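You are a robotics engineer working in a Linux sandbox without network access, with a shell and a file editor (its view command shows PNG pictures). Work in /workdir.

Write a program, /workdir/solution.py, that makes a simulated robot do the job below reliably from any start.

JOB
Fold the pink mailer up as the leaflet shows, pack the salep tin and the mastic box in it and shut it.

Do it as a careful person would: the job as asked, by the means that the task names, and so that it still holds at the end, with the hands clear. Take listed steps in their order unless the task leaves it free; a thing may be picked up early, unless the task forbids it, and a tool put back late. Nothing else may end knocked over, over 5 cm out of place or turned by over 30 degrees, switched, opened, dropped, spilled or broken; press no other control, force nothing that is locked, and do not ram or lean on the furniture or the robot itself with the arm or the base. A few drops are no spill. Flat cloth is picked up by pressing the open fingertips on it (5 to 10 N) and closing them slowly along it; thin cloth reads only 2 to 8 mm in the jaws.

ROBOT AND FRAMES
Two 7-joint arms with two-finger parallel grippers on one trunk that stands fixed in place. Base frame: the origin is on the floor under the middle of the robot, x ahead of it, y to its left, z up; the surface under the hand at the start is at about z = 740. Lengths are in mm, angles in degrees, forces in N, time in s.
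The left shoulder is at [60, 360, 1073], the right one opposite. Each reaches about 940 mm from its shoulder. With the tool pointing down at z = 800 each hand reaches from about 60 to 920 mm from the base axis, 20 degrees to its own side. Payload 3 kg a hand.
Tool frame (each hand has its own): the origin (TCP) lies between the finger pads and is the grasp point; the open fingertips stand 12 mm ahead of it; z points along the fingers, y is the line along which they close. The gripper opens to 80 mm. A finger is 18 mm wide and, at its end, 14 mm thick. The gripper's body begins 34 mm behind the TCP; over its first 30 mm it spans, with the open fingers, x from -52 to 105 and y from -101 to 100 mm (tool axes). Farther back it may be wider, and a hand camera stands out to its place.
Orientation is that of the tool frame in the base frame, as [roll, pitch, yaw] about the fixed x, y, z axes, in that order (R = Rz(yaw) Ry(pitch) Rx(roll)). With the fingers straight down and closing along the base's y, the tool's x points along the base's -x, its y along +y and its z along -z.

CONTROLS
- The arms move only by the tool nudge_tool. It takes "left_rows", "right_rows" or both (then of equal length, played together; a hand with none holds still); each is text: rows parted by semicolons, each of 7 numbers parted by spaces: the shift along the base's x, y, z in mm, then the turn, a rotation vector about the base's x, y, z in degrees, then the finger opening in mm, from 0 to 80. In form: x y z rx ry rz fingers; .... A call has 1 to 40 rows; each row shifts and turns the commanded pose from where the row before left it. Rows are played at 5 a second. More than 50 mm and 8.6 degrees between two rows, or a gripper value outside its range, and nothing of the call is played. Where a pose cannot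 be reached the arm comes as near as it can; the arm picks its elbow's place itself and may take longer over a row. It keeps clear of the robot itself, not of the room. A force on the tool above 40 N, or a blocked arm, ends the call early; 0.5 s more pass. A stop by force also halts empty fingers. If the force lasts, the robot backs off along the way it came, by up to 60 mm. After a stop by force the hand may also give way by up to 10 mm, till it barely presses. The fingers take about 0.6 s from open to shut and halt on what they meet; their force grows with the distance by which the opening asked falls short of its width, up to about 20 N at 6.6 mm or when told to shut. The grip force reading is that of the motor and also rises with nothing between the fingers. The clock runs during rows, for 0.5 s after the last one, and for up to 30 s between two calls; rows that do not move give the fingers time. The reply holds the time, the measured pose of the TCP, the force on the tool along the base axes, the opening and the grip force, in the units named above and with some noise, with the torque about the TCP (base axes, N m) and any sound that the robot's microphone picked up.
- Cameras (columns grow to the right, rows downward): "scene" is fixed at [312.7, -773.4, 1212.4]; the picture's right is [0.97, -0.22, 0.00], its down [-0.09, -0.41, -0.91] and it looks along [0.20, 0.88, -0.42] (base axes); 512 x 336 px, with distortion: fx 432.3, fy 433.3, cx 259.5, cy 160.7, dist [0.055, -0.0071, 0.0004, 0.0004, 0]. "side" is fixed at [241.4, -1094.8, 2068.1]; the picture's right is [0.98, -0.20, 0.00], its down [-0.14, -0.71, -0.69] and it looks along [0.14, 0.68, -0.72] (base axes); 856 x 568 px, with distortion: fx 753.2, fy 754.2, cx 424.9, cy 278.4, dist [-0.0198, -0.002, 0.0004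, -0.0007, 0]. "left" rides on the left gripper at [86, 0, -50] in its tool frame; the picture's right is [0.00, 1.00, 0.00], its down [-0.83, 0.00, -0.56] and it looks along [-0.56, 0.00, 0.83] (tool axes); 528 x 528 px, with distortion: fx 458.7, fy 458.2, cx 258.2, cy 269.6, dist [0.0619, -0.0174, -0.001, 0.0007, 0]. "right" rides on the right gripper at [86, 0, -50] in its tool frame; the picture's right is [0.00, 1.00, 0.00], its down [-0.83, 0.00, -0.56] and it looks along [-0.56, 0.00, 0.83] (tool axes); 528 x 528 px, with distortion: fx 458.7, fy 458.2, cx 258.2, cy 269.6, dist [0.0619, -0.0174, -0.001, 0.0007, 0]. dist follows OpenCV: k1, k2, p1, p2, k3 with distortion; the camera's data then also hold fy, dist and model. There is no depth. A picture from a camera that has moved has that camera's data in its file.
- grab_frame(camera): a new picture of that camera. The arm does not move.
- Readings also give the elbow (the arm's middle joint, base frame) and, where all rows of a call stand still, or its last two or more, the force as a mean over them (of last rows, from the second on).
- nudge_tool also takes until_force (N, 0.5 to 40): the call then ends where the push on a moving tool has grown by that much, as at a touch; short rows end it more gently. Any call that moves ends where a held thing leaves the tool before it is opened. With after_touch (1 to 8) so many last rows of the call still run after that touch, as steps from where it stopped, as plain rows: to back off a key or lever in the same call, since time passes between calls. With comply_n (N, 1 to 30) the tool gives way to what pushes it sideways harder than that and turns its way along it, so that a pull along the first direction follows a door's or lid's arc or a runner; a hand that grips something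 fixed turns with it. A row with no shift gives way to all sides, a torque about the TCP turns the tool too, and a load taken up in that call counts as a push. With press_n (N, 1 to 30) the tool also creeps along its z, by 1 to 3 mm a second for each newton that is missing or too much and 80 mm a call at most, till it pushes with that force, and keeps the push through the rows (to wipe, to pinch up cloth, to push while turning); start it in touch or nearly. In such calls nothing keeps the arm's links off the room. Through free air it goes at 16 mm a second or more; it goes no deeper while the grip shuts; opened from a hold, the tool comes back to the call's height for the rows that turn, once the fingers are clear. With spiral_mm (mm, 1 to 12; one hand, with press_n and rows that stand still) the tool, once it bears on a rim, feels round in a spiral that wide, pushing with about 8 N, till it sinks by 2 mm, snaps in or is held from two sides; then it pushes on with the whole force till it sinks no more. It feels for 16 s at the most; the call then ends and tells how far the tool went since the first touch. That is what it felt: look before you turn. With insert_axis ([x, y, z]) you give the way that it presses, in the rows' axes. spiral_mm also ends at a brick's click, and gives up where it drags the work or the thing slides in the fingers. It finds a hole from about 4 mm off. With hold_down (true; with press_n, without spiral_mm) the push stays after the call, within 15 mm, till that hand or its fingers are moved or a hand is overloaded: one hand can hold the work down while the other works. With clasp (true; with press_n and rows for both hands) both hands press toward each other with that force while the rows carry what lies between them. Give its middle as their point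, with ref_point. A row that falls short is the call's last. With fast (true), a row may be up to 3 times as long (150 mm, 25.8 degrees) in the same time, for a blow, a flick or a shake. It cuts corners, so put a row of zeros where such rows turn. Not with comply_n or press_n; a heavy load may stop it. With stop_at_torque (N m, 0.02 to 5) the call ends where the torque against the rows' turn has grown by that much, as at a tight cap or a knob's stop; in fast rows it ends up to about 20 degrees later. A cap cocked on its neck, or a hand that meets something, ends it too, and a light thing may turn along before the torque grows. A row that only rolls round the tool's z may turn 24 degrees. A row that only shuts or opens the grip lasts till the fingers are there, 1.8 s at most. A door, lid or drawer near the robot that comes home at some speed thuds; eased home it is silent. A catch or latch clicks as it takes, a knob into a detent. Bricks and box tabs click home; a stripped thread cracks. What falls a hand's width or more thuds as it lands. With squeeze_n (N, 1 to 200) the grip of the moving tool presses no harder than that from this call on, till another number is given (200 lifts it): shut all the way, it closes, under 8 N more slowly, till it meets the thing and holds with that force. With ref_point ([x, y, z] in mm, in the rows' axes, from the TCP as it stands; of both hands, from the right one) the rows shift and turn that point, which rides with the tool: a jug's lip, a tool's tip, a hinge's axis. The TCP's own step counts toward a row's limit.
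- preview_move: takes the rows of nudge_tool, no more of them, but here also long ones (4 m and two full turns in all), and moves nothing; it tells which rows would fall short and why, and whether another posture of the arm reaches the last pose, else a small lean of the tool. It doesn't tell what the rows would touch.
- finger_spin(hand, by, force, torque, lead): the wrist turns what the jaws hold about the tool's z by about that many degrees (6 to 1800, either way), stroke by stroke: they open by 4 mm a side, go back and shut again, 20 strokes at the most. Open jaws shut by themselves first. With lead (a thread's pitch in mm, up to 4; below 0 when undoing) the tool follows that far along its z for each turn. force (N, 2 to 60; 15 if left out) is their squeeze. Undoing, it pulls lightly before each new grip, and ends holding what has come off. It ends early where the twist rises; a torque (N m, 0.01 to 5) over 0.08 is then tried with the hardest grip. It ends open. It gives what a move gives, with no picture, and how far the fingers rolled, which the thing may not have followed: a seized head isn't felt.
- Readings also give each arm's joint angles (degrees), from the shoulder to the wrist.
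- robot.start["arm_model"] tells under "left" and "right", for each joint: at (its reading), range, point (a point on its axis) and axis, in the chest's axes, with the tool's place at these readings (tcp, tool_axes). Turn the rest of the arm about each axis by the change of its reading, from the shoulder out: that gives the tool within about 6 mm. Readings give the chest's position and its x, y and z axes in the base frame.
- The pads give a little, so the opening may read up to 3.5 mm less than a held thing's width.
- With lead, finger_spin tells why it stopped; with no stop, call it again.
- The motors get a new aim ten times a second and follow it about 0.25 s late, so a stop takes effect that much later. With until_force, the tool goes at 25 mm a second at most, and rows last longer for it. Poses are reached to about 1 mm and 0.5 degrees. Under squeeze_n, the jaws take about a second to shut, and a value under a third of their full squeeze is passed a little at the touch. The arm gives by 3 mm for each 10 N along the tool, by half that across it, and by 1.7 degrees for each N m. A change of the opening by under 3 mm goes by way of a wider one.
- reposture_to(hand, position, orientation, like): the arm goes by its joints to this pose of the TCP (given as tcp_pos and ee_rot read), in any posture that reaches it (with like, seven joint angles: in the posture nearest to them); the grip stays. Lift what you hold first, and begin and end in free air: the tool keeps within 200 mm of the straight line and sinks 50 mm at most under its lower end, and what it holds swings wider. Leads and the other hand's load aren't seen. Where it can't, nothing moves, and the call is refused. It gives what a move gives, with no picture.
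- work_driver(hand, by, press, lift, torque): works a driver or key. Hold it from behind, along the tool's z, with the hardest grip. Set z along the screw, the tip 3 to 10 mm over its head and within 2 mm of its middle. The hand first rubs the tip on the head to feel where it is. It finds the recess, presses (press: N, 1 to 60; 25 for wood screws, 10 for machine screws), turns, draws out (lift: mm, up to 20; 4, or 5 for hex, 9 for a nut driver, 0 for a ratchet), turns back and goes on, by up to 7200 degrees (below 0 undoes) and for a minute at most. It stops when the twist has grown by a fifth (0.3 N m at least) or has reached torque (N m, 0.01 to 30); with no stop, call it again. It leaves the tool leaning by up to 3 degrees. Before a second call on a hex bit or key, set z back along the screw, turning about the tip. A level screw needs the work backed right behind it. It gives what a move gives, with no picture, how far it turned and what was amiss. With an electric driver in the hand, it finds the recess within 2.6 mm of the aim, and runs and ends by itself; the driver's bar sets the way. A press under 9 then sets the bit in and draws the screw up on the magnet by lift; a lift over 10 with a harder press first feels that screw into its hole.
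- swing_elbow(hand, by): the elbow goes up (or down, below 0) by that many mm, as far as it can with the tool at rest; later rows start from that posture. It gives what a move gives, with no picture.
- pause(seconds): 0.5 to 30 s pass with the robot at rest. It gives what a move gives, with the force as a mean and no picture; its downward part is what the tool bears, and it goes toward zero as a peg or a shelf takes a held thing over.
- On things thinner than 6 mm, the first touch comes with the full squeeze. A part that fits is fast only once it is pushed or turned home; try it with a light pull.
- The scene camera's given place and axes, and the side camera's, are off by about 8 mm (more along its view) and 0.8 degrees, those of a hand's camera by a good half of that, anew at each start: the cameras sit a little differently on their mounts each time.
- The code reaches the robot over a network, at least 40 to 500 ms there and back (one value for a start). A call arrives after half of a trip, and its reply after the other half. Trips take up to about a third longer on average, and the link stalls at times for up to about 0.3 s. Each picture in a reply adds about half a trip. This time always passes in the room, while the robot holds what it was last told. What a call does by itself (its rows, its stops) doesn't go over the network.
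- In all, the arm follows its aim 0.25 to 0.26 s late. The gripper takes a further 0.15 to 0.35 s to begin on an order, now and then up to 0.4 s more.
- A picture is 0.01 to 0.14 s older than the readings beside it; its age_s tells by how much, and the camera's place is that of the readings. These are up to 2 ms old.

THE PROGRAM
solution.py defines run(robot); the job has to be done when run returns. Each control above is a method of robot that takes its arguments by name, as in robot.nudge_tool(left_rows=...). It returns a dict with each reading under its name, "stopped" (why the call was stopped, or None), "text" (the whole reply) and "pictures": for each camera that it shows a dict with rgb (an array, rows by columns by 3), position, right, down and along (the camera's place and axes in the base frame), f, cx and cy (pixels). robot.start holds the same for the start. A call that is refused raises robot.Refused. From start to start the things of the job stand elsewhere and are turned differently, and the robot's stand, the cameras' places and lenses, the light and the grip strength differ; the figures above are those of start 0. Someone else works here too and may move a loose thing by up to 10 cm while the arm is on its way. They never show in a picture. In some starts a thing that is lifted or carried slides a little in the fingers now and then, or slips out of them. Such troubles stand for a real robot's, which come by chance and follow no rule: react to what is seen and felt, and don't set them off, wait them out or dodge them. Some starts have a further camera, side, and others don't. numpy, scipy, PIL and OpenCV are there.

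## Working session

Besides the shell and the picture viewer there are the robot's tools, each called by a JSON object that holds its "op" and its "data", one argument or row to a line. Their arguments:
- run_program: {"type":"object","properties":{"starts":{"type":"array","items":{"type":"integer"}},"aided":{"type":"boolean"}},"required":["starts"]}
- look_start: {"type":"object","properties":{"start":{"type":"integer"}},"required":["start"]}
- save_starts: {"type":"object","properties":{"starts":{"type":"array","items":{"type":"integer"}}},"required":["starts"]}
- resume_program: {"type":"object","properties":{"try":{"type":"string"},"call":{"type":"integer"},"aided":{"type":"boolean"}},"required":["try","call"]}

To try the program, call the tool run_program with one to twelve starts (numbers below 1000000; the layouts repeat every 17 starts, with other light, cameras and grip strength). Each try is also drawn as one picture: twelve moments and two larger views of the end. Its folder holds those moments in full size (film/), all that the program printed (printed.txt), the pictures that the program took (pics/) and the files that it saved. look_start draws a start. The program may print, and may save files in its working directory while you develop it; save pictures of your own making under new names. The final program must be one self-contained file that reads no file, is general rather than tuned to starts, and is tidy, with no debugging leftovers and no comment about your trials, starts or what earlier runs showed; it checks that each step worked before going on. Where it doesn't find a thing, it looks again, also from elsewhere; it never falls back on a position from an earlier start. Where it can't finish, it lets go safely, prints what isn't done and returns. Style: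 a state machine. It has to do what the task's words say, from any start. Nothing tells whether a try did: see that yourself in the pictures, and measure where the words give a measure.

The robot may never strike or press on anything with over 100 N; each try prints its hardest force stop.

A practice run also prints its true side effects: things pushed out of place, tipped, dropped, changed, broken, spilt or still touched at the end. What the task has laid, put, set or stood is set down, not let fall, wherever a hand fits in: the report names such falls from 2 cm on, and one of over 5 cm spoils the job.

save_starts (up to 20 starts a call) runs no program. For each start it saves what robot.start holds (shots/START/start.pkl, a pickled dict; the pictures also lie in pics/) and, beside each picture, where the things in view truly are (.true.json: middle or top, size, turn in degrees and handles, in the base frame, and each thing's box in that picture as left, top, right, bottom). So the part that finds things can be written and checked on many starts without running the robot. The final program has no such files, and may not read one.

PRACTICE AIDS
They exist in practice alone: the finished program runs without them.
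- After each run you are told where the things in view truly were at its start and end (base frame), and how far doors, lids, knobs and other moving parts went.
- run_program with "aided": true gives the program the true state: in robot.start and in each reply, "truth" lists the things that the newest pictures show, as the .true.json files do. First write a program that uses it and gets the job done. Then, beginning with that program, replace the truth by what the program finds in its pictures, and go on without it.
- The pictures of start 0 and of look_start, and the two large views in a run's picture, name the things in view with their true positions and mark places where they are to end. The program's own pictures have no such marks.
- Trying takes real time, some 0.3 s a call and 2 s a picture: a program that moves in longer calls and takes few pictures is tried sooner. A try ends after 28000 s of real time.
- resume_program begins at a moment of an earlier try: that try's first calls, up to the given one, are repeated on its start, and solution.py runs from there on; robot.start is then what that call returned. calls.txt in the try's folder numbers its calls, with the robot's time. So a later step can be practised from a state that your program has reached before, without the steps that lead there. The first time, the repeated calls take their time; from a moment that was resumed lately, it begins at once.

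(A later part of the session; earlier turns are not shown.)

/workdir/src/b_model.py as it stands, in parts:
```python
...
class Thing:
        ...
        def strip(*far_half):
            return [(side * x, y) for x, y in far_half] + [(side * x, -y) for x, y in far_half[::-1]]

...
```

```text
truly, at the end (base frame, mm): pink mailer middle [497.0, -61.0, 741.0], turned -91.0 degrees; salep tin middle [502.0, -26.0, 751.0], turned -1.0 degrees; pink mailer inside top [501.0, -61.0, 743.0], turned -91.0 degrees; mastic box middle [502.0, -83.0, 751.0], turned -1.0 degrees; pink mailer right wall top middle [495.0, -146.0, 800.0], turned to 87.5 degrees (shut 90.0, open 0.0); pink mailer right back ear middle [526.0, -146.0, 769.0], turned to 89.5 degrees (shut 90.0, open 0.0); pink mailer right outer wall middle [495.0, -149.0, 771.0], turned to 89.5 degrees (shut 90.0, open 0.0); pink mailer right lid wing middle [495.0, -137.0, 776.0], turned to 90.6 degrees (shut 90.0, open 0.0); pink mailer right inner wall middle [495.0, -142.0, 771.0], turned to 91.8 degrees (shut 90.0, open 0.0); pink mailer right front ear middle [461.0, -145.0, 771.0], turned to 89.5 degrees (shut 90.0, open 0.0); pink mailer lid middle [497.0, -61.0, 797.0], turned to 91.1 degrees (shut 90.0, open 0.0); pink mailer back wall middle [552.0, -62.0, 771.0], turned to 91.3 degrees (shut 90.0, open 0.0); pink mailer left wall top middle [498.0, 25.0, 800.0], turned to 81.4 degrees (shut 90.0, open 0.0); pink mailer tuck flap middle [443.0, -59.0, 769.0], turned to 88.4 degrees (shut 90.0, open 0.0); pink mailer front wall middle [438.0, -59.0, 770.0], turned to 86.2 degrees (shut 90.0, open 0.0); pink mailer left outer wall middle [499.0, 28.0, 771.0], turned to 89.6 degrees (shut 90.0, open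 0.0)
truly, parts that move: pink mailer right lid wing turns from 90 (shut) to 0 (open) degrees: 0 at the start, 0 to 155.8 on the way, 90.6 at the end; pink mailer tuck flap turns from 90 (shut) to 0 (open) degrees: -0 at the start, -25 to 116.8 on the way, 88.4 at the end; pink mailer lid turns from 90 (shut) to 0 (open) degrees: -0 at the start, -43.9 to 91.1 on the way, 91.1 at the end; pink mailer right back ear turns from 90 (shut) to 0 (open) degrees: 0 at the start, -29.9 to 141.7 on the way, 89.5 at the end; pink mailer back wall turns from 90 (shut) to 0 (open) degrees: -0 at the start, -0.1 to 148.8 on the way, 91.3 at the end; pink mailer left front ear turns from 90 (shut) to 0 (open) degrees: -0 at the start, -28.1 to 144.3 on the way, 89.5 at the end; pink mailer left lid wing turns from 90 (shut) to 0 (open) degrees: 0 at the start, 0 to 158 on the way, 92.7 at the end; pink mailer left inner wall turns from 90 (shut) to 0 (open) degrees: 0 at the start, -1.2 to 114.5 on the way, 97.8 at the end
The mailer is folded, packed and shut.

start 108: the program ran to its end; ended at 1115 s after 522 calls; force stops 1, the hardest at 40 N; side effects: none; picture: runs/059_start108/film.png
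truly, at the start (base frame, mm): pink mailer middle [534.0, -22.0, 741.0], turned 150.0 degrees; salep tin middle [535.0, 218.0, 748.0], turned 93.0 degrees; pink mailer inside top [532.0, -26.0, 743.0], turned 150.0 degrees; mastic box middle [455.0, -439.0, 748.0], turned 58.0 degrees; pink mailer left lid wing middle [533.0, -219.0, 741.0], turned to 0.0 degrees (shut 90.0, open 0.0); pink mailer left back ear middle [586.0, -150.0, 741.0], turned to 0.0 degrees (shut 90.0, open 0.0); pink mailer front wall middle [577.0, 51.0, 741.0], turned to 0.0 degrees (shut 90.0, open 0.0); pink mailer tuck flap middle [408.0, -238.0, 741.0], turned to -0.0 degrees (shut 90.0, open 0.0); pink mailer lid middle [448.0, -169.0, 741.0], turned to -0.0 degrees (shut 90.0, open 0.0); pink mailer left front ear middle [671.0, -5.0, 741.0], turned to -0.0 degrees (shut 90.0, open 0.0); pink mailer back wall middle [491.0, -96.0, 741.0], turned to -0.0 degrees (shut 90.0, open 0.0); pink mailer right front ear middle [481.0, 106.0, 741.0], turned to -0.0 degrees (shut 90.0, open 0.0); pink mailer left wall top middle [663.0, -98.0, 741.0], turned to 0.0 degrees (shut 90.0, open 0.0); pink mailer left inner wall middle [691.0, -114.0, 741.0], turned to 0.0 degrees (shut 90.0, open 0.0); pink mailer left outer wall middle [635.0, -81.0, 741.0], turned to -0.0 degrees (shut 90.0, open 0.0); pink mailer right lid wing middle [363.0, -120.0, 741.0], turned to 0.0 degrees (shut 90.0, open 0.0)
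truly, at the end (base frame, mm): pink mailer middle [490.0, -65.0, 741.0], turned -92.0 degrees; salep tin middle [496.0, -31.0, 751.0], turned 178.0 degrees; pink mailer inside top [494.0, -65.0, 743.0], turned -92.0 degrees; mastic box middle [492.0, -87.0, 751.0], turned -2.0 degrees; pink mailer right wall top middle [487.0, -150.0, 800.0], turned to 88.3 degrees (shut 90.0, open 0.0); pink mailer right back ear middle [518.0, -151.0, 769.0], turned to 89.5 degrees (shut 90.0, open 0.0); pink mailer right outer wall middle [487.0, -153.0, 771.0], turned to 89.5 degrees (shut 90.0, open 0.0); pink mailer right lid wing middle [488.0, -142.0, 776.0], turned to 90.2 degrees (shut 90.0, open 0.0); pink mailer right inner wall middle [487.0, -146.0, 771.0], turned to 91.0 degrees (shut 90.0, open 0.0); pink mailer right front ear middle [454.0, -149.0, 771.0], turned to 89.5 degrees (shut 90.0, open 0.0); pink mailer lid middle [491.0, -65.0, 797.0], turned to 91.2 degrees (shut 90.0, open 0.0); pink mailer back wall middle [546.0, -67.0, 771.0], turned to 91.1 degrees (shut 90.0, open 0.0); pink mailer tuck flap middle [437.0, -63.0, 769.0], turned to 88.2 degrees (shut 90.0, open 0.0); pink mailer front wall middle [432.0, -63.0, 770.0], turned to 86.0 degrees (shut 90.0, open 0.0); pink mailer left wall top middle [494.0, 20.0, 800.0], turned to 86.1 degrees (shut 90.0, open 0.0); pink mailer left outer wall middle [494.0, 24.0, 771.0], turned to 89.5 degrees (shut 90.0, open 0.0)
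truly, parts that move: pink mailer left lid wing turns from 90 (shut) to 0 (open) degrees: 0 at the start, 0 to 158.9 on the way, 89.7 at the end; pink mailer left back ear turns from 90 (shut) to 0 (open) degrees: 0 at the start, -27.8 to 142.8 on the way, 89.5 at the end; pink mailer front wall turns from 90 (shut) to 0 (open) degrees: 0 at the start, 0 to 149.4 on the way, 86 at the end; pink mailer tuck flap turns from 90 (shut) to 0 (open) degrees: -0 at the start, -26.1 to 125.8 on the way, 88.2 at the end; pink mailer lid turns from 90 (shut) to 0 (open) degrees: -0 at the start, -45.4 to 91.3 on the way, 91.2 at the end; pink mailer left front ear turns from 90 (shut) to 0 (open) degrees: -0 at the start, -31.1 to 144.8 on the way, 89.5 at the end; pink mailer back wall turns from 90 (shut) to 0 (open) degrees: -0 at the start, -0 to 147.9 on the way, 91.1 at the end; pink mailer right front ear turns from 90 (shut) to 0 (open) degrees: -0 at the start, -31.1 to 142.2 on the way, 89.5 at the end
Could not shut the lid: the tuck flap jams.
The mailer is folded, packed and shut.

start 109: the program ran to its end; ended at 1056 s after 475 calls; force stops 1, the hardest at 40 N; side effects: none; picture: runs/059_start109/film.png
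truly, at the start (base frame, mm): pink mailer middle [586.0, 116.0, 741.0], turned -126.0 degrees; salep tin middle [474.0, 419.0, 748.0], turned 127.0 degrees; pink mailer inside top [590.0, 113.0, 743.0], turned -126.0 degrees; mastic box middle [498.0, -180.0, 748.0], turned 18.0 degrees; pink mailer left front ear middle [583.0, 254.0, 741.0], turned to -0.0 degrees (shut 90.0, open 0.0); pink mailer front wall middle [517.0, 166.0, 741.0], turned to 0.0 degrees (shut 90.0, open 0.0); pink mailer right inner wall middle [480.0, -31.0, 741.0], turned to 0.0 degrees (shut 90.0, open 0.0); pink mailer right wall top middle [498.0, -6.0, 741.0], turned to 0.0 degrees (shut 90.0, open 0.0); pink mailer right outer wall middle [517.0, 20.0, 741.0], turned to -0.0 degrees (shut 90.0, open 0.0); pink mailer right front ear middle [454.0, 76.0, 741.0], turned to -0.0 degrees (shut 90.0, open 0.0); pink mailer left outer wall middle [655.0, 211.0, 741.0], turned to -0.0 degrees (shut 90.0, open 0.0); pink mailer left wall top middle [674.0, 237.0, 741.0], turned to 0.0 degrees (shut 90.0, open 0.0); pink mailer left inner wall middle [693.0, 263.0, 741.0], turned to 0.0 degrees (shut 90.0, open 0.0); pink mailer right back ear middle [590.0, -23.0, 741.0], turned to 0.0 degrees (shut 90.0, open 0.0); pink mailer right lid wing middle [667.0, -64.0, 741.0], turned to 0.0 degrees (shut 90.0, open 0.0); pink mailer left back ear middle [719.0, 155.0, 741.0], turned to 0.0 degrees (shut 90.0, open 0.0)
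truly, at the end (base frame, mm): pink mailer middle [524.0, -60.0, 741.0], turned -91.0 degrees; salep tin middle [528.0, -26.0, 751.0], turned 178.0 degrees; mastic box middle [527.0, -80.0, 751.0], turned -1.0 degrees; pink mailer right wall top middle [522.0, -145.0, 800.0], turned to 88.4 degrees (shut 90.0, open 0.0); pink mailer right outer wall middle [522.0, -148.0, 771.0], turned to 89.5 degrees (shut 90.0, open 0.0); pink mailer right inner wall middle [522.0, -141.0, 771.0], turned to 90.9 degrees (shut 90.0, open 0.0); pink mailer right lid wing middle [523.0, -136.0, 776.0], turned to 91.6 degrees (shut 90.0, open 0.0); pink mailer right front ear middle [489.0, -144.0, 771.0], turned to 89.5 degrees (shut 90.0, open 0.0); pink mailer lid middle [525.0, -60.0, 797.0], turned to 91.1 degrees (shut 90.0, open 0.0); pink mailer back wall middle [580.0, -61.0, 771.0], turned to 91.3 degrees (shut 90.0, open 0.0); pink mailer tuck flap middle [470.0, -59.0, 769.0], turned to 88.4 degrees (shut 90.0, open 0.0); pink mailer front wall middle [466.0, -59.0, 770.0], turned to 86.0 degrees (shut 90.0, open 0.0); pink mailer left wall top middle [526.0, 25.0, 800.0], turned to 85.1 degrees (shut 90.0, open 0.0); pink mailer left outer wall middle [526.0, 29.0, 771.0], turned to 89.5 degrees (shut 90.0, open 0.0); pink mailer left back ear middle [557.0, 25.0, 769.0], turned to 89.5 degrees (shut 90.0, open 0.0); pink mailer left front ear middle [493.0, 26.0, 771.0], turned to 89.5 degrees (shut 90.0, open 0.0)
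truly, parts that move: pink mailer left front ear turns from 90 (shut) to 0 (open) degrees: -0 at the start, -27.2 to 144.5 on the way, 89.5 at the end; pink mailer front wall turns from 90 (shut) to 0 (open) degrees: 0 at the start, 0 to 148 on the way, 86 at the end; pink mailer right inner wall turns from 90 (shut) to 0 (open) degrees: 0 at the start, -0.3 to 118.1 on the way, 90.9 at the end; pink mailer right wall top turns from 90 (shut) to 0 (open) degrees: 0 at the start, -0.6 to 97.5 on the way, 88.4 at the end; pink mailer right outer wall turns from 90 (shut) to 0 (open) degrees: -0 at the start, -0.7 to 90.4 on the way, 89.5 at the end; pink mailer right front ear turns from 90 (shut) to 0 (open) degrees: -0 at the start, -27.2 to 145.8 on the way, 89.5 at the end; pink mailer left outer wall turns from 90 (shut) to 0 (open) degrees: -0 at the start, -0.4 to 90.4 on the way, 89.5 at the end; pink mailer left wall top turns from 90 (shut) to 0 (open) degrees: 0 at the start, -0.3 to 98.1 on the way, 85.1 at the end
The mailer is folded, packed and shut.

start 110: the program ran to its end; ended at 1156 s after 566 calls; force stops 2, the hardest at 40 N; side effects: none; picture: runs/059_start110/film.png
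truly, at the start (base frame, mm): pink mailer middle [636.0, -12.0, 741.0], turned 10.0 degrees; salep tin middle [531.0, 414.0, 748.0], turned -121.0 degrees; pink mailer inside top [635.0, -8.0, 743.0], turned 10.0 degrees; mastic box middle [541.0, -232.0, 748.0], turned -79.0 degrees; pink mailer tuck flap middle [591.0, 234.0, 741.0], turned to -0.0 degrees (shut 90.0, open 0.0); pink mailer left front ear middle [543.0, -114.0, 741.0], turned to -0.0 degrees (shut 90.0, open 0.0); pink mailer front wall middle [651.0, -96.0, 741.0], turned to 0.0 degrees (shut 90.0, open 0.0); pink mailer left lid wing middle [509.0, 138.0, 741.0], turned to 0.0 degrees (shut 90.0, open 0.0); pink mailer lid middle [605.0, 155.0, 741.0], turned to -0.0 degrees (shut 90.0, open 0.0); pink mailer left outer wall middle [520.0, -33.0, 741.0], turned to -0.0 degrees (shut 90.0, open 0.0); pink mailer left back ear middle [513.0, 51.0, 741.0], turned to 0.0 degrees (shut 90.0, open 0.0); pink mailer right front ear middle [759.0, -75.0, 741.0], turned to -0.0 degrees (shut 90.0, open 0.0); pink mailer left wall top middle [489.0, -39.0, 741.0], turned to 0.0 degrees (shut 90.0, open 0.0); pink mailer back wall middle [621.0, 73.0, 741.0], turned to -0.0 degrees (shut 90.0, open 0.0); pink mailer right lid wing middle [702.0, 174.0, 741.0], turned to 0.0 degrees (shut 90.0, open 0.0); pink mailer left inner wall middle [457.0, -45.0, 741.0], turned to 0.0 degrees (shut 90.0, open 0.0)
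truly, at the end (base frame, mm): pink mailer middle [449.0, 20.0, 741.0], turned -32.0 degrees; salep tin middle [419.0, 41.0, 751.0], turned -121.0 degrees; pink mailer inside top [451.0, 23.0, 743.0], turned -32.0 degrees; mastic box middle [468.0, 11.0, 751.0], turned 58.0 degrees; pink mailer lid middle [478.0, 65.0, 854.0], turned to 4.8 degrees (shut 90.0, open 0.0); pink mailer left lid wing middle [397.0, 92.0, 854.0], turned to 74.6 degrees (shut 90.0, open 0.0); pink mailer tuck flap middle [462.0, 40.0, 912.0], turned to 78.8 degrees (shut 90.0, open 0.0); pink mailer back wall middle [479.0, 68.0, 771.0], turned to 89.2 degrees (shut 90.0, open 0.0); pink mailer left back ear middle [394.0, 92.0, 770.0], turned to 89.5 degrees (shut 90.0, open 0.0); pink mailer right lid wing middle [531.0, 6.0, 854.0], turned to 89.5 degrees (shut 90.0, open 0.0); pink mailer right front ear middle [503.0, -54.0, 771.0], turned to 89.5 degrees (shut 90.0, open 0.0); pink mailer right wall top middle [521.0, -26.0, 800.0], turned to 80.6 degrees (shut 90.0, open 0.0); pink mailer left wall top middle [377.0, 66.0, 799.0], turned to 94.9 degrees (shut 90.0, open 0.0); pink mailer right outer wall middle [524.0, -28.0, 771.0], turned to 89.6 degrees (shut 90.0, open 0.0); pink mailer right inner wall middle [518.0, -24.0, 772.0], turned to 98.6 degrees (shut 90.0, open 0.0); pink mailer left outer wall middle [374.0, 67.0, 771.0], turned to 89.6 degrees (shut 90.0, open 0.0)
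truly, parts that move: pink mailer tuck flap turns from 90 (shut) to 0 (open) degrees: -0 at the start, -23.8 to 136.7 on the way, 78.8 at the end; pink mailer left front ear turns from 90 (shut) to 0 (open) degrees: -0 at the start, -28.8 to 145.5 on the way, 89.5 at the end; pink mailer front wall turns from 90 (shut) to 0 (open) degrees: 0 at the start, 0 to 148.9 on the way, 86.3 at the end; pink mailer left lid wing turns from 90 (shut) to 0 (open) degrees: 0 at the start, 0 to 156.7 on the way, 74.6 at the end; pink mailer lid turns from 90 (shut) to 0 (open) degrees: -0 at the start, -52.2 to 78.7 on the way, 4.8 at the end; pink mailer left outer wall turns from 90 (shut) to 0 (open) degrees: -0 at the start, -0.6 to 90.4 on the way, 89.6 at the end; pink mailer left back ear turns from 90 (shut) to 0 (open) degrees: 0 at the start, -30.1 to 142 on the way, 89.5 at the end; pink mailer right front ear turns from 90 (shut) to 0 (open) degrees: -0 at the start, -28.8 to 145.7 on the way, 89.5 at the end
Could not shut the lid: the tuck flap jams.
Could not shut the lid: the tuck flap jams.
Could not shut the lid: the tuck flap jams.
Could not pack the salep tin: the salep tin cannot be reached.
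Could not shut the lid: the tuck flap jams.
Not done: shut the lid.

start 111: the program ran to its end; ended at 1095 s after 469 calls; force stops 1, the hardest at 40 N; side effects: none; picture: runs/059_start111/film.png
truly, at the start (base frame, mm): pink mailer middle [505.0, -98.0, 741.0], turned -55.0 degrees; salep tin middle [404.0, 305.0, 748.0], turned -161.0 degrees; pink mailer inside top [508.0, -96.0, 743.0], turned -55.0 degrees; mastic box middle [367.0, -429.0, 748.0], turned 97.0 degrees; pink mailer left back ear middle [511.0, 40.0, 741.0], turned to 0.0 degrees (shut 90.0, open 0.0); pink mailer left wall top middle [419.0, 25.0, 741.0], turned to 0.0 degrees (shut 90.0, open 0.0); pink mailer left inner wall middle [401.0, 51.0, 741.0], turned to 0.0 degrees (shut 90.0, open 0.0); pink mailer left outer wall middle [438.0, -2.0, 741.0], turned to -0.0 degrees (shut 90.0, open 0.0); pink mailer left lid wing middle [588.0, 80.0, 741.0], turned to 0.0 degrees (shut 90.0, open 0.0); pink mailer right front ear middle [499.0, -236.0, 741.0], turned to -0.0 degrees (shut 90.0, open 0.0); pink mailer right inner wall middle [609.0, -247.0, 741.0], turned to 0.0 degrees (shut 90.0, open 0.0); pink mailer right wall top middle [591.0, -221.0, 741.0], turned to 0.0 degrees (shut 90.0, open 0.0); pink mailer back wall middle [575.0, -49.0, 741.0], turned to -0.0 degrees (shut 90.0, open 0.0); pink mailer left front ear middle [373.0, -56.0, 741.0], turned to -0.0 degrees (shut 90.0, open 0.0); pink mailer right outer wall middle [572.0, -194.0, 741.0], turned to -0.0 degrees (shut 90.0, open 0.0); pink mailer lid middle [644.0, -1.0, 741.0], turned to -0.0 degrees (shut 90.0, open 0.0)
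truly, at the end (base frame, mm): pink mailer middle [491.0, 63.0, 741.0], turned -86.0 degrees; salep tin middle [494.0, 94.0, 751.0], turned -176.0 degrees; pink mailer inside top [495.0, 63.0, 743.0], turned -86.0 degrees; mastic box middle [499.0, 41.0, 751.0], turned 4.0 degrees; pink mailer left wall top middle [486.0, 148.0, 800.0], turned to 88.9 degrees (shut 90.0, open 0.0); pink mailer left back ear middle [517.0, 150.0, 769.0], turned to 89.5 degrees (shut 90.0, open 0.0); pink mailer left outer wall middle [486.0, 151.0, 771.0], turned to 89.5 degrees (shut 90.0, open 0.0); pink mailer left inner wall middle [486.0, 144.0, 771.0], turned to 90.4 degrees (shut 90.0, open 0.0); pink mailer left lid wing middle [487.0, 139.0, 776.0], turned to 92.3 degrees (shut 90.0, open 0.0); pink mailer left front ear middle [452.0, 145.0, 771.0], turned to 89.5 degrees (shut 90.0, open 0.0); pink mailer lid middle [492.0, 63.0, 797.0], turned to 91.0 degrees (shut 90.0, open 0.0); pink mailer back wall middle [547.0, 66.0, 771.0], turned to 91.3 degrees (shut 90.0, open 0.0); pink mailer tuck flap middle [437.0, 59.0, 769.0], turned to 88.4 degrees (shut 90.0, open 0.0); pink mailer front wall middle [433.0, 59.0, 770.0], turned to 85.7 degrees (shut 90.0, open 0.0); pink mailer right wall top middle [497.0, -22.0, 800.0], turned to 85.0 degrees (shut 90.0, open 0.0); pink mailer right outer wall middle [497.0, -26.0, 771.0], turned to 89.5 degrees (shut 90.0, open 0.0)
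truly, parts that move: pink mailer left back ear turns from 90 (shut) to 0 (open) degrees: 0 at the start, -30.7 to 143.9 on the way, 89.5 at the end; pink mailer left wall top turns from 90 (shut) to 0 (open) degrees: 0 at the start, -0.6 to 97.6 on the way, 88.9 at the end; pink mailer left inner wall turns from 90 (shut) to 0 (open) degrees: 0 at the start, -0.3 to 116.2 on the way, 90.4 at the end; pink mailer left outer wall turns from 90 (shut) to 0 (open) degrees: -0 at the start, -0.3 to 90.4 on the way, 89.5 at the end; pink mailer left lid wing turns from 90 (shut) to 0 (open) degrees: 0 at the start, 0 to 157.1 on the way, 92.3 at the end; pink mailer right front ear turns from 90 (shut) to 0 (open) degrees: -0 at the start, -26.4 to 143.7 on the way, 89.5 at the end; pink mailer right inner wall turns from 90 (shut) to 0 (open) degrees: 0 at the start, -1.2 to 111.5 on the way, 94.3 at the end; pink mailer right wall top turns from 90 (shut) to 0 (open) degrees: 0 at the start, -1.6 to 98.6 on the way, 85 at the end
The mailer is folded, packed and shut.

start 112: the program ran to its end; ended at 973 s after 478 calls; force stops 0; side effects: none; picture: runs/059_start112/film.png
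truly, at the start (base frame, mm): pink mailer middle [575.0, 128.0, 741.0], turned -163.0 degrees; salep tin middle [505.0, 453.0, 748.0], turned -89.0 degrees; pink mailer inside top [576.0, 125.0, 743.0], turned -163.0 degrees; mastic box middle [412.0, -145.0, 748.0], turned 135.0 degrees; pink mailer lid middle [625.0, -33.0, 741.0], turned to -0.0 degrees (shut 90.0, open 0.0); pink mailer left lid wing middle [719.0, -5.0, 741.0], turned to 0.0 degrees (shut 90.0, open 0.0); pink mailer tuck flap middle [649.0, -110.0, 741.0], turned to -0.0 degrees (shut 90.0, open 0.0); pink mailer back wall middle [600.0, 47.0, 741.0], turned to -0.0 degrees (shut 90.0, open 0.0); pink mailer left back ear middle [705.0, 81.0, 741.0], turned to 0.0 degrees (shut 90.0, open 0.0); pink mailer right lid wing middle [532.0, -64.0, 741.0], turned to 0.0 degrees (shut 90.0, open 0.0); pink mailer right back ear middle [495.0, 15.0, 741.0], turned to 0.0 degrees (shut 90.0, open 0.0); pink mailer left outer wall middle [687.0, 163.0, 741.0], turned to -0.0 degrees (shut 90.0, open 0.0); pink mailer left wall top middle [718.0, 173.0, 741.0], turned to 0.0 degrees (shut 90.0, open 0.0); pink mailer left inner wall middle [748.0, 183.0, 741.0], turned to 0.0 degrees (shut 90.0, open 0.0); mailer leaflet middle [961.0, 90.0, 873.0], turned -95.0 degrees; pink mailer front wall middle [549.0, 210.0, 741.0], turned to 0.0 degrees (shut 90.0, open 0.0)
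truly, at the end (base frame, mm): pink mailer middle [510.0, -61.0, 741.0], turned -91.0 degrees; salep tin middle [515.0, -27.0, 751.0], turned -1.0 degrees; pink mailer inside top [514.0, -61.0, 743.0], turned -91.0 degrees; mastic box middle [513.0, -83.0, 751.0], turned 179.0 degrees; pink mailer right wall top middle [509.0, -146.0, 800.0], turned to 80.2 degrees (shut 90.0, open 0.0); pink mailer right outer wall middle [509.0, -149.0, 771.0], turned to 89.6 degrees (shut 90.0, open 0.0); pink mailer right back ear middle [540.0, -146.0, 769.0], turned to 89.5 degrees (shut 90.0, open 0.0); pink mailer right inner wall middle [509.0, -142.0, 772.0], turned to 98.9 degrees (shut 90.0, open 0.0); pink mailer right lid wing middle [509.0, -137.0, 776.0], turned to 90.3 degrees (shut 90.0, open 0.0); pink mailer right front ear middle [475.0, -145.0, 771.0], turned to 89.5 degrees (shut 90.0, open 0.0); pink mailer lid middle [510.0, -61.0, 797.0], turned to 91.1 degrees (shut 90.0, open 0.0); pink mailer back wall middle [566.0, -61.0, 771.0], turned to 91.2 degrees (shut 90.0, open 0.0); pink mailer tuck flap middle [456.0, -60.0, 769.0], turned to 88.3 degrees (shut 90.0, open 0.0); pink mailer front wall middle [451.0, -60.0, 770.0], turned to 85.7 degrees (shut 90.0, open 0.0); pink mailer left wall top middle [511.0, 25.0, 800.0], turned to 83.4 degrees (shut 90.0, open 0.0); pink mailer left outer wall middle [511.0, 28.0, 771.0], turned to 89.5 degrees (shut 90.0, open 0.0)
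truly, parts that move: pink mailer lid turns from 90 (shut) to 0 (open) degrees: -0 at the start, -43 to 91.2 on the way, 91.1 at the end; pink mailer left lid wing turns from 90 (shut) to 0 (open) degrees: 0 at the start, 0 to 158.5 on the way, 89.3 at the end; pink mailer tuck flap turns from 90 (shut) to 0 (open) degrees: -0 at the start, -24.8 to 116.5 on the way, 88.3 at the end; pink mailer back wall turns from 90 (shut) to 0 (open) degrees: -0 at the start, -0 to 148.6 on the way, 91.2 at the end; pink mailer left back ear turns from 90 (shut) to 0 (open) degrees: 0 at the start, -28.7 to 142.7 on the way, 89.5 at the end; pink mailer right lid wing turns from 90 (shut) to 0 (open) degrees: 0 at the start, 0 to 155.3 on the way, 90.3 at the end; pink mailer right back ear turns from 90 (shut) to 0 (open) degrees: 0 at the start, -28.7 to 141.9 on the way, 89.5 at the end; pink mailer left outer wall turns from 90 (shut) to 0 (open) degrees: -0 at the start, -0.7 to 90.4 on the way, 89.5 at the end
The mailer is folded, packed and shut.

start 113: the program ran to its end; ended at 1098 s after 480 calls; force stops 0; side effects: none; picture: runs/059_start113/film.png
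truly, at the start (base frame, mm): pink mailer middle [477.0, 75.0, 741.0], turned -30.0 degrees; salep tin middle [444.0, 423.0, 748.0], turned -39.0 degrees; pink mailer inside top [479.0, 78.0, 743.0], turned -30.0 degrees; mastic box middle [396.0, -109.0, 748.0], turned -28.0 degrees; pink mailer right inner wall middle [634.0, -17.0, 741.0], turned to 0.0 degrees (shut 90.0, open 0.0); pink mailer right front ear middle [529.0, -53.0, 741.0], turned to -0.0 degrees (shut 90.0, open 0.0); pink mailer right wall top middle [606.0, -1.0, 741.0], turned to 0.0 degrees (shut 90.0, open 0.0); pink mailer right outer wall middle [578.0, 15.0, 741.0], turned to -0.0 degrees (shut 90.0, open 0.0); pink mailer left lid wing middle [479.0, 272.0, 741.0], turned to 0.0 degrees (shut 90.0, open 0.0); pink mailer tuck flap middle [604.0, 290.0, 741.0], turned to -0.0 degrees (shut 90.0, open 0.0); pink mailer lid middle [563.0, 221.0, 741.0], turned to -0.0 degrees (shut 90.0, open 0.0); pink mailer right back ear middle [614.0, 92.0, 741.0], turned to 0.0 degrees (shut 90.0, open 0.0); pink mailer front wall middle [434.0, 2.0, 741.0], turned to 0.0 degrees (shut 90.0, open 0.0); pink mailer left back ear middle [425.0, 203.0, 741.0], turned to 0.0 degrees (shut 90.0, open 0.0); pink mailer back wall middle [521.0, 149.0, 741.0], turned to -0.0 degrees (shut 90.0, open 0.0); pink mailer right lid wing middle [648.0, 172.0, 741.0], turned to 0.0 degrees (shut 90.0, open 0.0)
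truly, at the end (base frame, mm): pink mailer middle [494.0, 61.0, 741.0], turned -88.0 degrees; salep tin middle [497.0, 96.0, 751.0], turned 2.0 degrees; pink mailer inside top [498.0, 61.0, 743.0], turned -88.0 degrees; mastic box middle [498.0, 39.0, 751.0], turned 2.0 degrees; pink mailer left wall top middle [491.0, 146.0, 800.0], turned to 86.9 degrees (shut 90.0, open 0.0); pink mailer left back ear middle [522.0, 147.0, 769.0], turned to 89.5 degrees (shut 90.0, open 0.0); pink mailer left outer wall middle [491.0, 149.0, 771.0], turned to 89.5 degrees (shut 90.0, open 0.0); pink mailer left inner wall middle [491.0, 142.0, 771.0], turned to 92.3 degrees (shut 90.0, open 0.0); pink mailer left lid wing middle [492.0, 137.0, 776.0], turned to 91.1 degrees (shut 90.0, open 0.0); pink mailer left front ear middle [458.0, 145.0, 771.0], turned to 89.5 degrees (shut 90.0, open 0.0); pink mailer lid middle [495.0, 61.0, 797.0], turned to 91.0 degrees (shut 90.0, open 0.0); pink mailer back wall middle [550.0, 63.0, 771.0], turned to 91.3 degrees (shut 90.0, open 0.0); pink mailer tuck flap middle [440.0, 59.0, 769.0], turned to 88.4 degrees (shut 90.0, open 0.0); pink mailer front wall middle [436.0, 59.0, 770.0], turned to 85.8 degrees (shut 90.0, open 0.0); pink mailer right wall top middle [497.0, -24.0, 800.0], turned to 81.4 degrees (shut 90.0, open 0.0); pink mailer right outer wall middle [497.0, -28.0, 771.0], turned to 89.6 degrees (shut 90.0, open 0.0)
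truly, parts that move: pink mailer right inner wall turns from 90 (shut) to 0 (open) degrees: 0 at the start, 0 to 117.9 on the way, 97.8 at the end; pink mailer right front ear turns from 90 (shut) to 0 (open) degrees: -0 at the start, -28.5 to 144.3 on the way, 89.5 at the end; pink mailer right wall top turns from 90 (shut) to 0 (open) degrees: 0 at the start, -0.3 to 98.6 on the way, 81.4 at the end; pink mailer right outer wall turns from 90 (shut) to 0 (open) degrees: -0 at the start, -0.6 to 90.4 on the way, 89.6 at the end; pink mailer left lid wing turns from 90 (shut) to 0 (open) degrees: 0 at the start, 0 to 155.3 on the way, 91.1 at the end; pink mailer tuck flap turns from 90 (shut) to 0 (open) degrees: -0 at the start, -25.2 to 117.7 on the way, 88.4 at the end; pink mailer lid turns from 90 (shut) to 0 (open) degrees: -0 at the start, -45 to 91.1 on the way, 91 at the end; pink mailer right back ear turns from 90 (shut) to 0 (open) degrees: 0 at the start, -27.8 to 142.3 on the way, 89.5 at the end
The mailer is folded, packed and shut.
```

View /workdir/runs/059_start110/film.png

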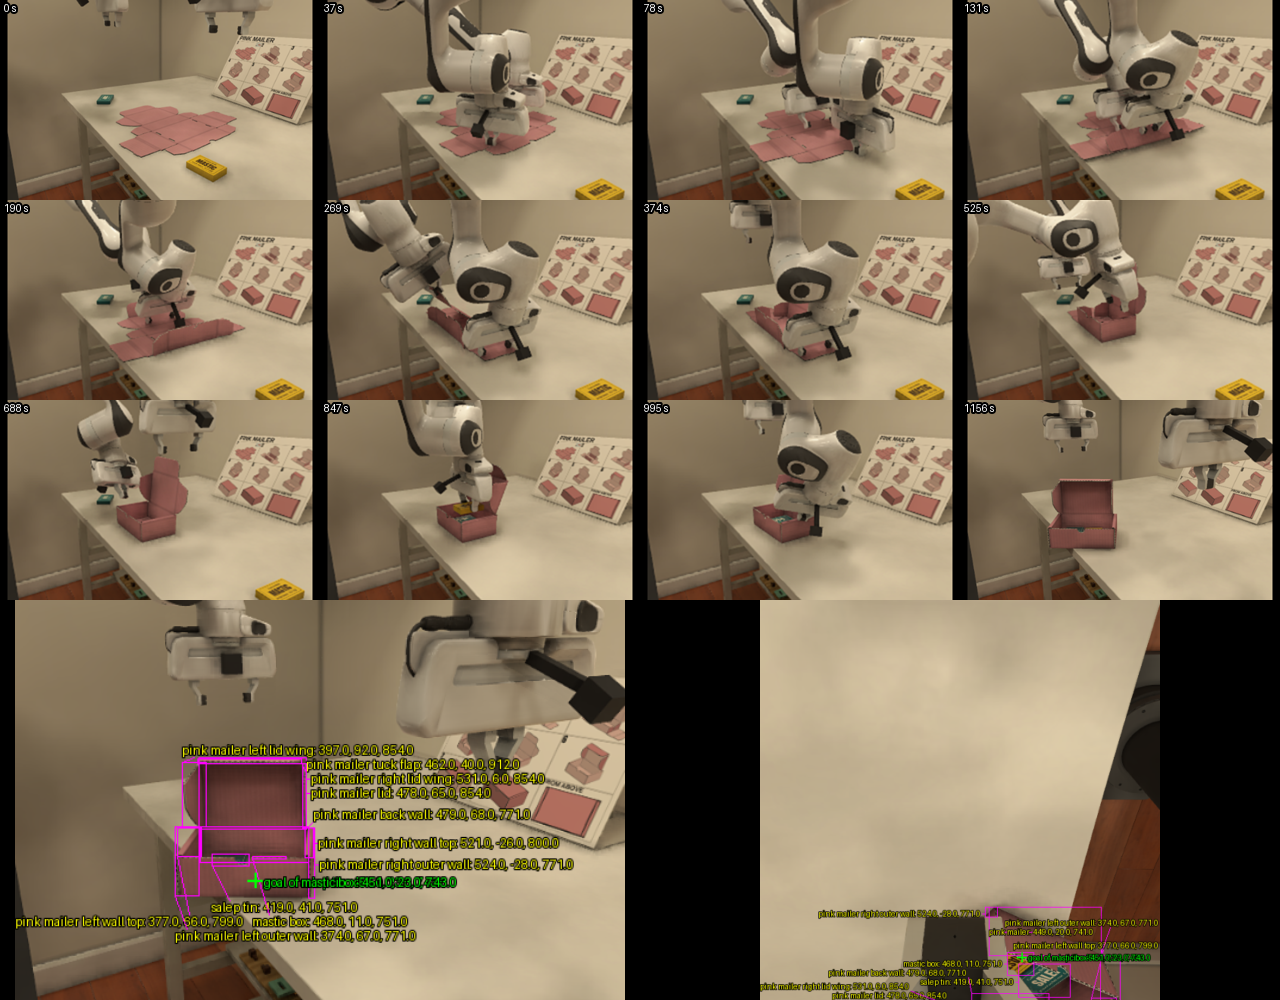

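```bash
cd /workdir; ls runs/059_start110 runs/059_start110/film; ls runs/059_start110/pics | tail -60 | tr '\n' ' '; sed -n 440,500p runs/059_start110/calls.txt | cut -c1-200
```

```text
runs/059_start110:
calls.txt
film
film.png
pics
printed.txt
solution.py

runs/059_start110/film:
00_0s.png
01_37s.png
02_78s.png
03_131s.png
04_190s.png
05_269s.png
06_374s.png
07_525s.png
08_688s.png
09_847s.png
10_995s.png
11_1156s.png
417_left.json 417_left.png 419_left.json 419_left.png 426_right.json 426_right.png 428_left.json 428_left.png 438_left.json 438_left.png 439_right.json 439_right.png 442_left.json 442_left.png 446_right.json 446_right.png 448_right.json 448_right.png 455_left.json 455_left.png 458_right.json 458_right.png 465_left.json 465_left.png 466_right.json 466_right.png 469_right.json 469_right.png 481_left.json 481_left.png 509_left.json 509_left.png 510_right.json 510_right.png 521_left.json 521_left.png 531_left.json 531_left.png 532_right.json 532_right.png 543_left.json 543_left.png 558_left.json 558_left.png 559_right.json 559_right.png 570_left.json 570_left.png 588_left.json 588_left.png 589_right.json 589_right.png 592_left.json 592_left.png 602_left.json 602_left.png 603_right.json 603_right.png 614_left.json 614_left.png 440 913.4 s nudge_tool
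441 914.9 s nudge_tool
442 916.7 s nudge_tool
443 918.5 s nudge_tool
444 920.3 s nudge_tool
445 922.1 s nudge_tool
446 923.9 s nudge_tool
447 925.7 s nudge_tool
448 927.5 s nudge_tool
449 929.7 s nudge_tool
450 931.5 s nudge_tool
451 934.7 s nudge_tool
452 935.6 s reposture_to
453 936.6 s nudge_tool
454 938.8 s nudge_tool
455 938.9 s grab_frame
456 939.1 s grab_frame
457 941.8 s nudge_tool
458 945.0 s nudge_tool
459 947.2 s nudge_tool
460 949.0 s nudge_tool
461 950.8 s nudge_tool
462 952.2 s nudge_tool
463 953.6 s nudge_tool
464 955.4 s nudge_tool
465 957.0 s nudge_tool
466 957.1 s grab_frame
467 958.9 s nudge_tool
468 961.7 s nudge_tool
469 963.3 s nudge_tool
470 971.9 s nudge_tool
471 973.8 s nudge_tool
472 977.0 s nudge_tool
473 978.5 s nudge_tool
474 981.6 s nudge_tool
475 983.8 s nudge_tool
476 983.9 s grab_frame
477 984.0 s grab_frame
478 987.8 s nudge_tool
479 991.0 s nudge_tool
480 993.1 s nudge_tool
481 995.0 s nudge_tool
482 996.8 s nudge_tool
483 998.2 s nudge_tool
484 999.6 s nudge_tool
485 1001.2 s nudge_tool
486 1002.9 s nudge_tool
487 1003.0 s grab_frame
488 1004.9 s nudge_tool
489 1008.7 s nudge_tool
490 1013.5 s nudge_tool
491 1015.8 s nudge_tool
492 1017.3 s nudge_tool
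493 1018.8 s nudge_tool
494 1019.8 s nudge_tool
495 1022.9 s nudge_tool
496 1024.7 s nudge_tool
497 1026.7 s nudge_tool
498 1028.5 s nudge_tool
499 1032.0 s nudge_tool
500 1033.1 s nudge_tool
```

```bash
cd /workdir; cat > mm.py <<'E'
"""mm.py RUN cols size names...: montage of the program's pictures"""
import sys; from PIL import Image, ImageDraw
run, cols, size = sys.argv[1], int(sys.argv[2]), int(sys.argv[3]); names = sys.argv[4:]
rows = (len(names)+cols-1)//cols; M = Image.new('RGB', (cols*size, rows*size))
import glob
for i, n in enumerate(names):
    f = glob.glob('runs/%s/pics/%s_*.png' % (run, n))[0]; im = Image.open(f).convert('RGB').resize((size, size), Image.LANCZOS)
    ImageDraw.Draw(im).text((4, 4), f.split('/')[-1], fill=(255, 255, 0)); M.paste(im, (i % cols*size, i//cols*size))
M.save('pics/m.png')
E
python3 mm.py 059_start110 3 528 465 466 481 509 510 521; grep grab runs/059_start110/calls.txt | tail -22 | tr '\n' ';'; sed -n 410,441p runs/059_start110/calls.txt | tr '\n' ';'
```

```text
396 833.8 s grab_frame;403 844.0 s grab_frame;405 847.2 s grab_frame;412 861.5 s grab_frame;413 861.6 s grab_frame;416 867.8 s grab_frame;428 889.1 s grab_frame;455 938.9 s grab_frame;456 939.1 s grab_frame;466 957.1 s grab_frame;476 983.9 s grab_frame;477 984.0 s grab_frame;487 1003.0 s grab_frame;502 1035.5 s grab_frame;503 1035.6 s grab_frame;513 1053.0 s grab_frame;531 1090.2 s grab_frame;532 1090.3 s grab_frame;535 1096.2 s grab_frame;544 1111.0 s grab_frame;545 1111.1 s grab_frame;556 1129.6 s grab_frame;410 859.1 s nudge_tool;411 861.3 s nudge_tool;412 861.5 s grab_frame;413 861.6 s grab_frame;414 863.6 s nudge_tool;415 867.6 s nudge_tool;416 867.8 s grab_frame;417 872.3 s nudge_tool;418 873.6 s reposture_to;419 874.6 s nudge_tool;420 877.8 s nudge_tool;421 880.0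 s nudge_tool;422 881.8 s nudge_tool;423 883.6 s nudge_tool;424 885.0 s nudge_tool;425 886.5 s nudge_tool;426 887.5 s nudge_tool;427 889.1 s nudge_tool;428 889.1 s grab_frame;429 891.1 s nudge_tool;430 895.1 s nudge_tool;431 899.9 s nudge_tool;432 901.0 s nudge_tool;433 902.8 s nudge_tool;434 904.2 s nudge_tool;435 905.6 s nudge_tool;436 907.0 s nudge_tool;437 908.5 s nudge_tool;438 910.4 s nudge_tool;439 911.9 s nudge_tool;440 913.4 s nudge_tool;441 914.9 s nudge_tool;
```

View /workdir/pics/m.png

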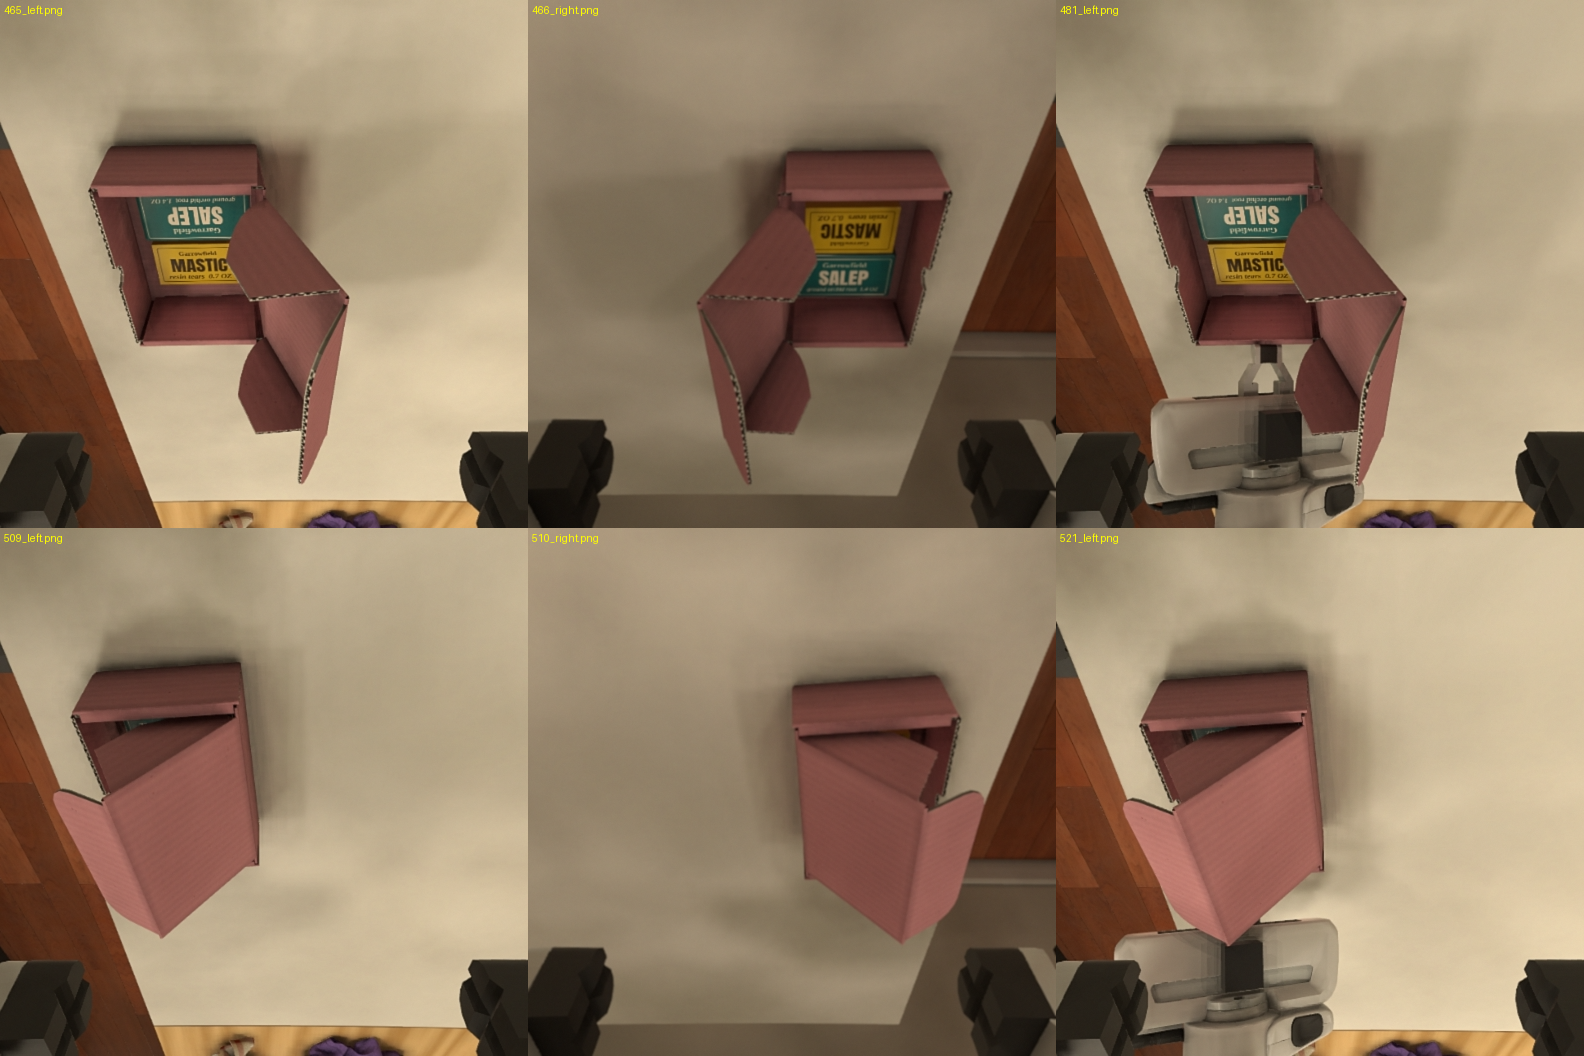

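```bash
cd /workdir; cat > sl.py <<'E'
"""sl.py RUNS: the steering calls in short"""
import sys,re,numpy as np
for r in sys.argv[1:]:
    out=[]
    for l in open(r+'/log.txt'):
        if l.startswith('SETBACK'): out.append('\n   '+l.strip()[:40]+'\n  ')
        m=re.match(r'#(\d+) steer_lid\S* t=\d+ [LR]\[(.*?)\] f\[(.*?)\] g([-\d.]+) \|(.*)',l)
        if m:
            f=np.array(m[3].split(),float); A=dict(re.findall(r'(\w+)=(-?\d+)',m[5]))
            out.append('%s/%s f%.0f g%.0f%s'%(A.get('LID'),A.get('T'),np.linalg.norm(f),float(m[4]),' STOP' if 'stopped' in l else ''))
    print(r.split('_')[-1],' | '.join(out))
E
python3 sl.py runs/058_start*; python3 mm.py 059_start110 4 400 531 532 558 559 588 589 602 603
```

```text
start17 -17/52 f1 g80 | 48/52 f3 g80 | 48/56 f3 g72 | 49/65 f2 g69 | 49/75 f2 g65 | 50/84 f2 g61 | 51/94 f3 g58 | 52/103 f3 g54 | 51/113 f4 g48 | 57/116 f3 g51 | 65/112 f7 g51 | 72/105 f6 g51 | 79/97 f7 g50 | 84/94 f4 g50 | 85/93 f2 g50
start19 -17/52 f1 g80 | 47/52 f2 g80 | 46/62 f2 g73 | 47/71 f1 g69 | 47/81 f2 g66 | 48/90 f2 g61 | 49/98 f2 g58 | 48/109 f2 g54 | 49/116 f4 g50 | 57/120 f4 g50 | 63/117 f2 g50 STOP | 64/118 f8 g50 | 70/113 f8 g52 | 77/98 f12 g54 | 86/93 f2 g51 | 87/92 f1 g51
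start20 
   SETBACK the look afterwards does not sho
   | -18/53 f1 g80 | 48/53 f3 g80 | 48/58 f2 g72 | 49/68 f3 g69 | 50/75 f2 g65 | 50/84 f1 g61 | 50/94 f2 g61 | 51/105 f4 g54 | 52/114 f3 g50 | 58/115 f4 g51 | 65/112 f7 g51 | 72/105 f4 g52 | 79/97 f4 g51 | 86/93 f2 g50 | 86/93 f1 g50
start22 
   SETBACK the wing does not give
   | 
   SETBACK the wing does not give
   | 
   SETBACK the wing does not give
   | -16/51 f1 g80 | 47/51 f2 g80 | 47/59 f2 g73 | 48/68 f1 g69 | 48/78 f1 g65 | 48/88 f3 g62 | 49/97 f2 g58 | 50/105 f3 g54 | 51/114 f4 g51 | 57/116 f4 g51 | 63/114 f7 g51 | 
   SETBACK INJECTED
   | -10/52 f1 g80 | 47/52 f2 g80 | 48/58 f2 g72 | 48/66 f1 g69 | 49/75 f2 g66 | 52/87 f2 g52 | 49/94 f2 g57 | 50/103 f2 g54 | 48/117 f1 g51 | 56/118 f5 g51 | 64/114 f6 g51 | 71/108 f4 g52 | 76/98 f9 g52 | 84/94 f1 g50 STOP | 84/94 f3 g50 | 85/94 f1 g50
start24 -17/52 f1 g80 | 49/52 f2 g80 | 48/58 f2 g72 | 49/68 f3 g69 | 50/76 f1 g65 | 49/87 f2 g62 | 50/96 f2 g58 | 50/105 f3 g54 | 52/115 f3 g50 | 58/116 f3 g50 | 65/114 f8 g51 | 71/108 f5 g52 | 77/98 f9 g52 | 85/93 f4 g50 | 87/92 f1 g50
start25 
   SETBACK the wing does not give
   | -17/51 f1 g80 | 46/51 f3 g80 | 47/59 f2 g73 | 47/69 f1 g69 | 47/79 f2 g65 | 48/89 f1 g61 | 49/98 f2 g58 | 50/109 f3 g54 | 50/118 f4 g50 | 56/119 f3 g50 | 64/116 f7 g51 | 70/112 f7 g51 | 75/100 f15 g53 | 85/94 f3 g50 | 86/93 f1 g50
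start26 
   SETBACK the look afterwards does not sho
   | -18/52 f2 g80 | 48/52 f2 g80 | 49/55 f2 g72 | 49/65 f2 g69 | 49/75 f2 g65 | 50/84 f2 g61 | 50/94 f2 g58 | 52/112 f3 g45 | 52/113 f4 g50 | 57/114 f5 g51 | 64/112 f5 g50 | 71/104 f6 g51 | 78/97 f8 g50 | 84/94 f3 g50 | 86/93 f0 g50
start27 -18/53 f1 g80 | 48/53 f4 g80 | 48/57 f2 g72 | 48/67 f2 g69 | 49/76 f2 g65 | 50/84 f2 g61 | 50/94 f3 g58 | 50/104 f3 g54 | 51/112 f3 g50 | 59/115 f4 g50 | 65/111 f8 g50 | 71/104 f5 g51 | 79/98 f6 g50 | 84/94 f3 g50 | 85/94 f1 g50
start28 -17/52 f0 g80 | 46/52 f3 g80 | 47/60 f1 g72 | 47/69 f2 g69 | 48/78 f2 g65 | 48/88 f3 g61 | 48/98 f3 g58 | 50/106 f3 g54 | 50/115 f3 g51 | 56/118 f3 g50 | 62/112 f2 g50 STOP | 66/107 f3 g50 STOP | 67/107 f8 g50 | 74/100 f4 g50 | 82/96 f4 g49 | 86/93 f3 g50 | 87/92 f1 g50
start31 -17/50 f0 g80 | 47/50 f1 g80 | 48/55 f2 g73 | 48/65 f1 g69 | 48/75 f1 g65 | 49/83 f2 g61 | 50/94 f3 g57 | 49/104 f3 g54 | 50/113 f3 g50 | 56/117 f2 g50 | 62/114 f8 g50 | 70/107 f4 g51 | 76/98 f8 g51 | 83/95 f4 g50 | 85/94 f1 g50
start32 -17/51 f1 g80 | 49/51 f4 g80 | 49/53 f3 g72 | 49/64 f2 g69 | 49/73 f2 g66 | 50/81 f3 g62 | 51/92 f3 g56 | 52/101 f2 g54 | 50/112 f3 g51 | 58/112 f6 g51 | 65/108 f2 g51 STOP | 66/109 f6 g50 | 73/100 f3 g51 | 81/96 f3 g50 | 86/93 f1 g50 | 86/92 f1 g50
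start33 -17/52 f1 g80 | 47/52 f2 g80 | 47/60 f2 g72 | 47/68 f2 g69 | 48/76 f2 g65 | 49/84 f2 g61 | 50/95 f3 g57 | 51/104 f2 g54 | 50/114 f4 g51 | 57/115 f4 g50 | 64/113 f7 g50 | 71/106 f4 g51 | 76/98 f11 g51 | 85/94 f4 g50 | 85/94 f2 g50
```

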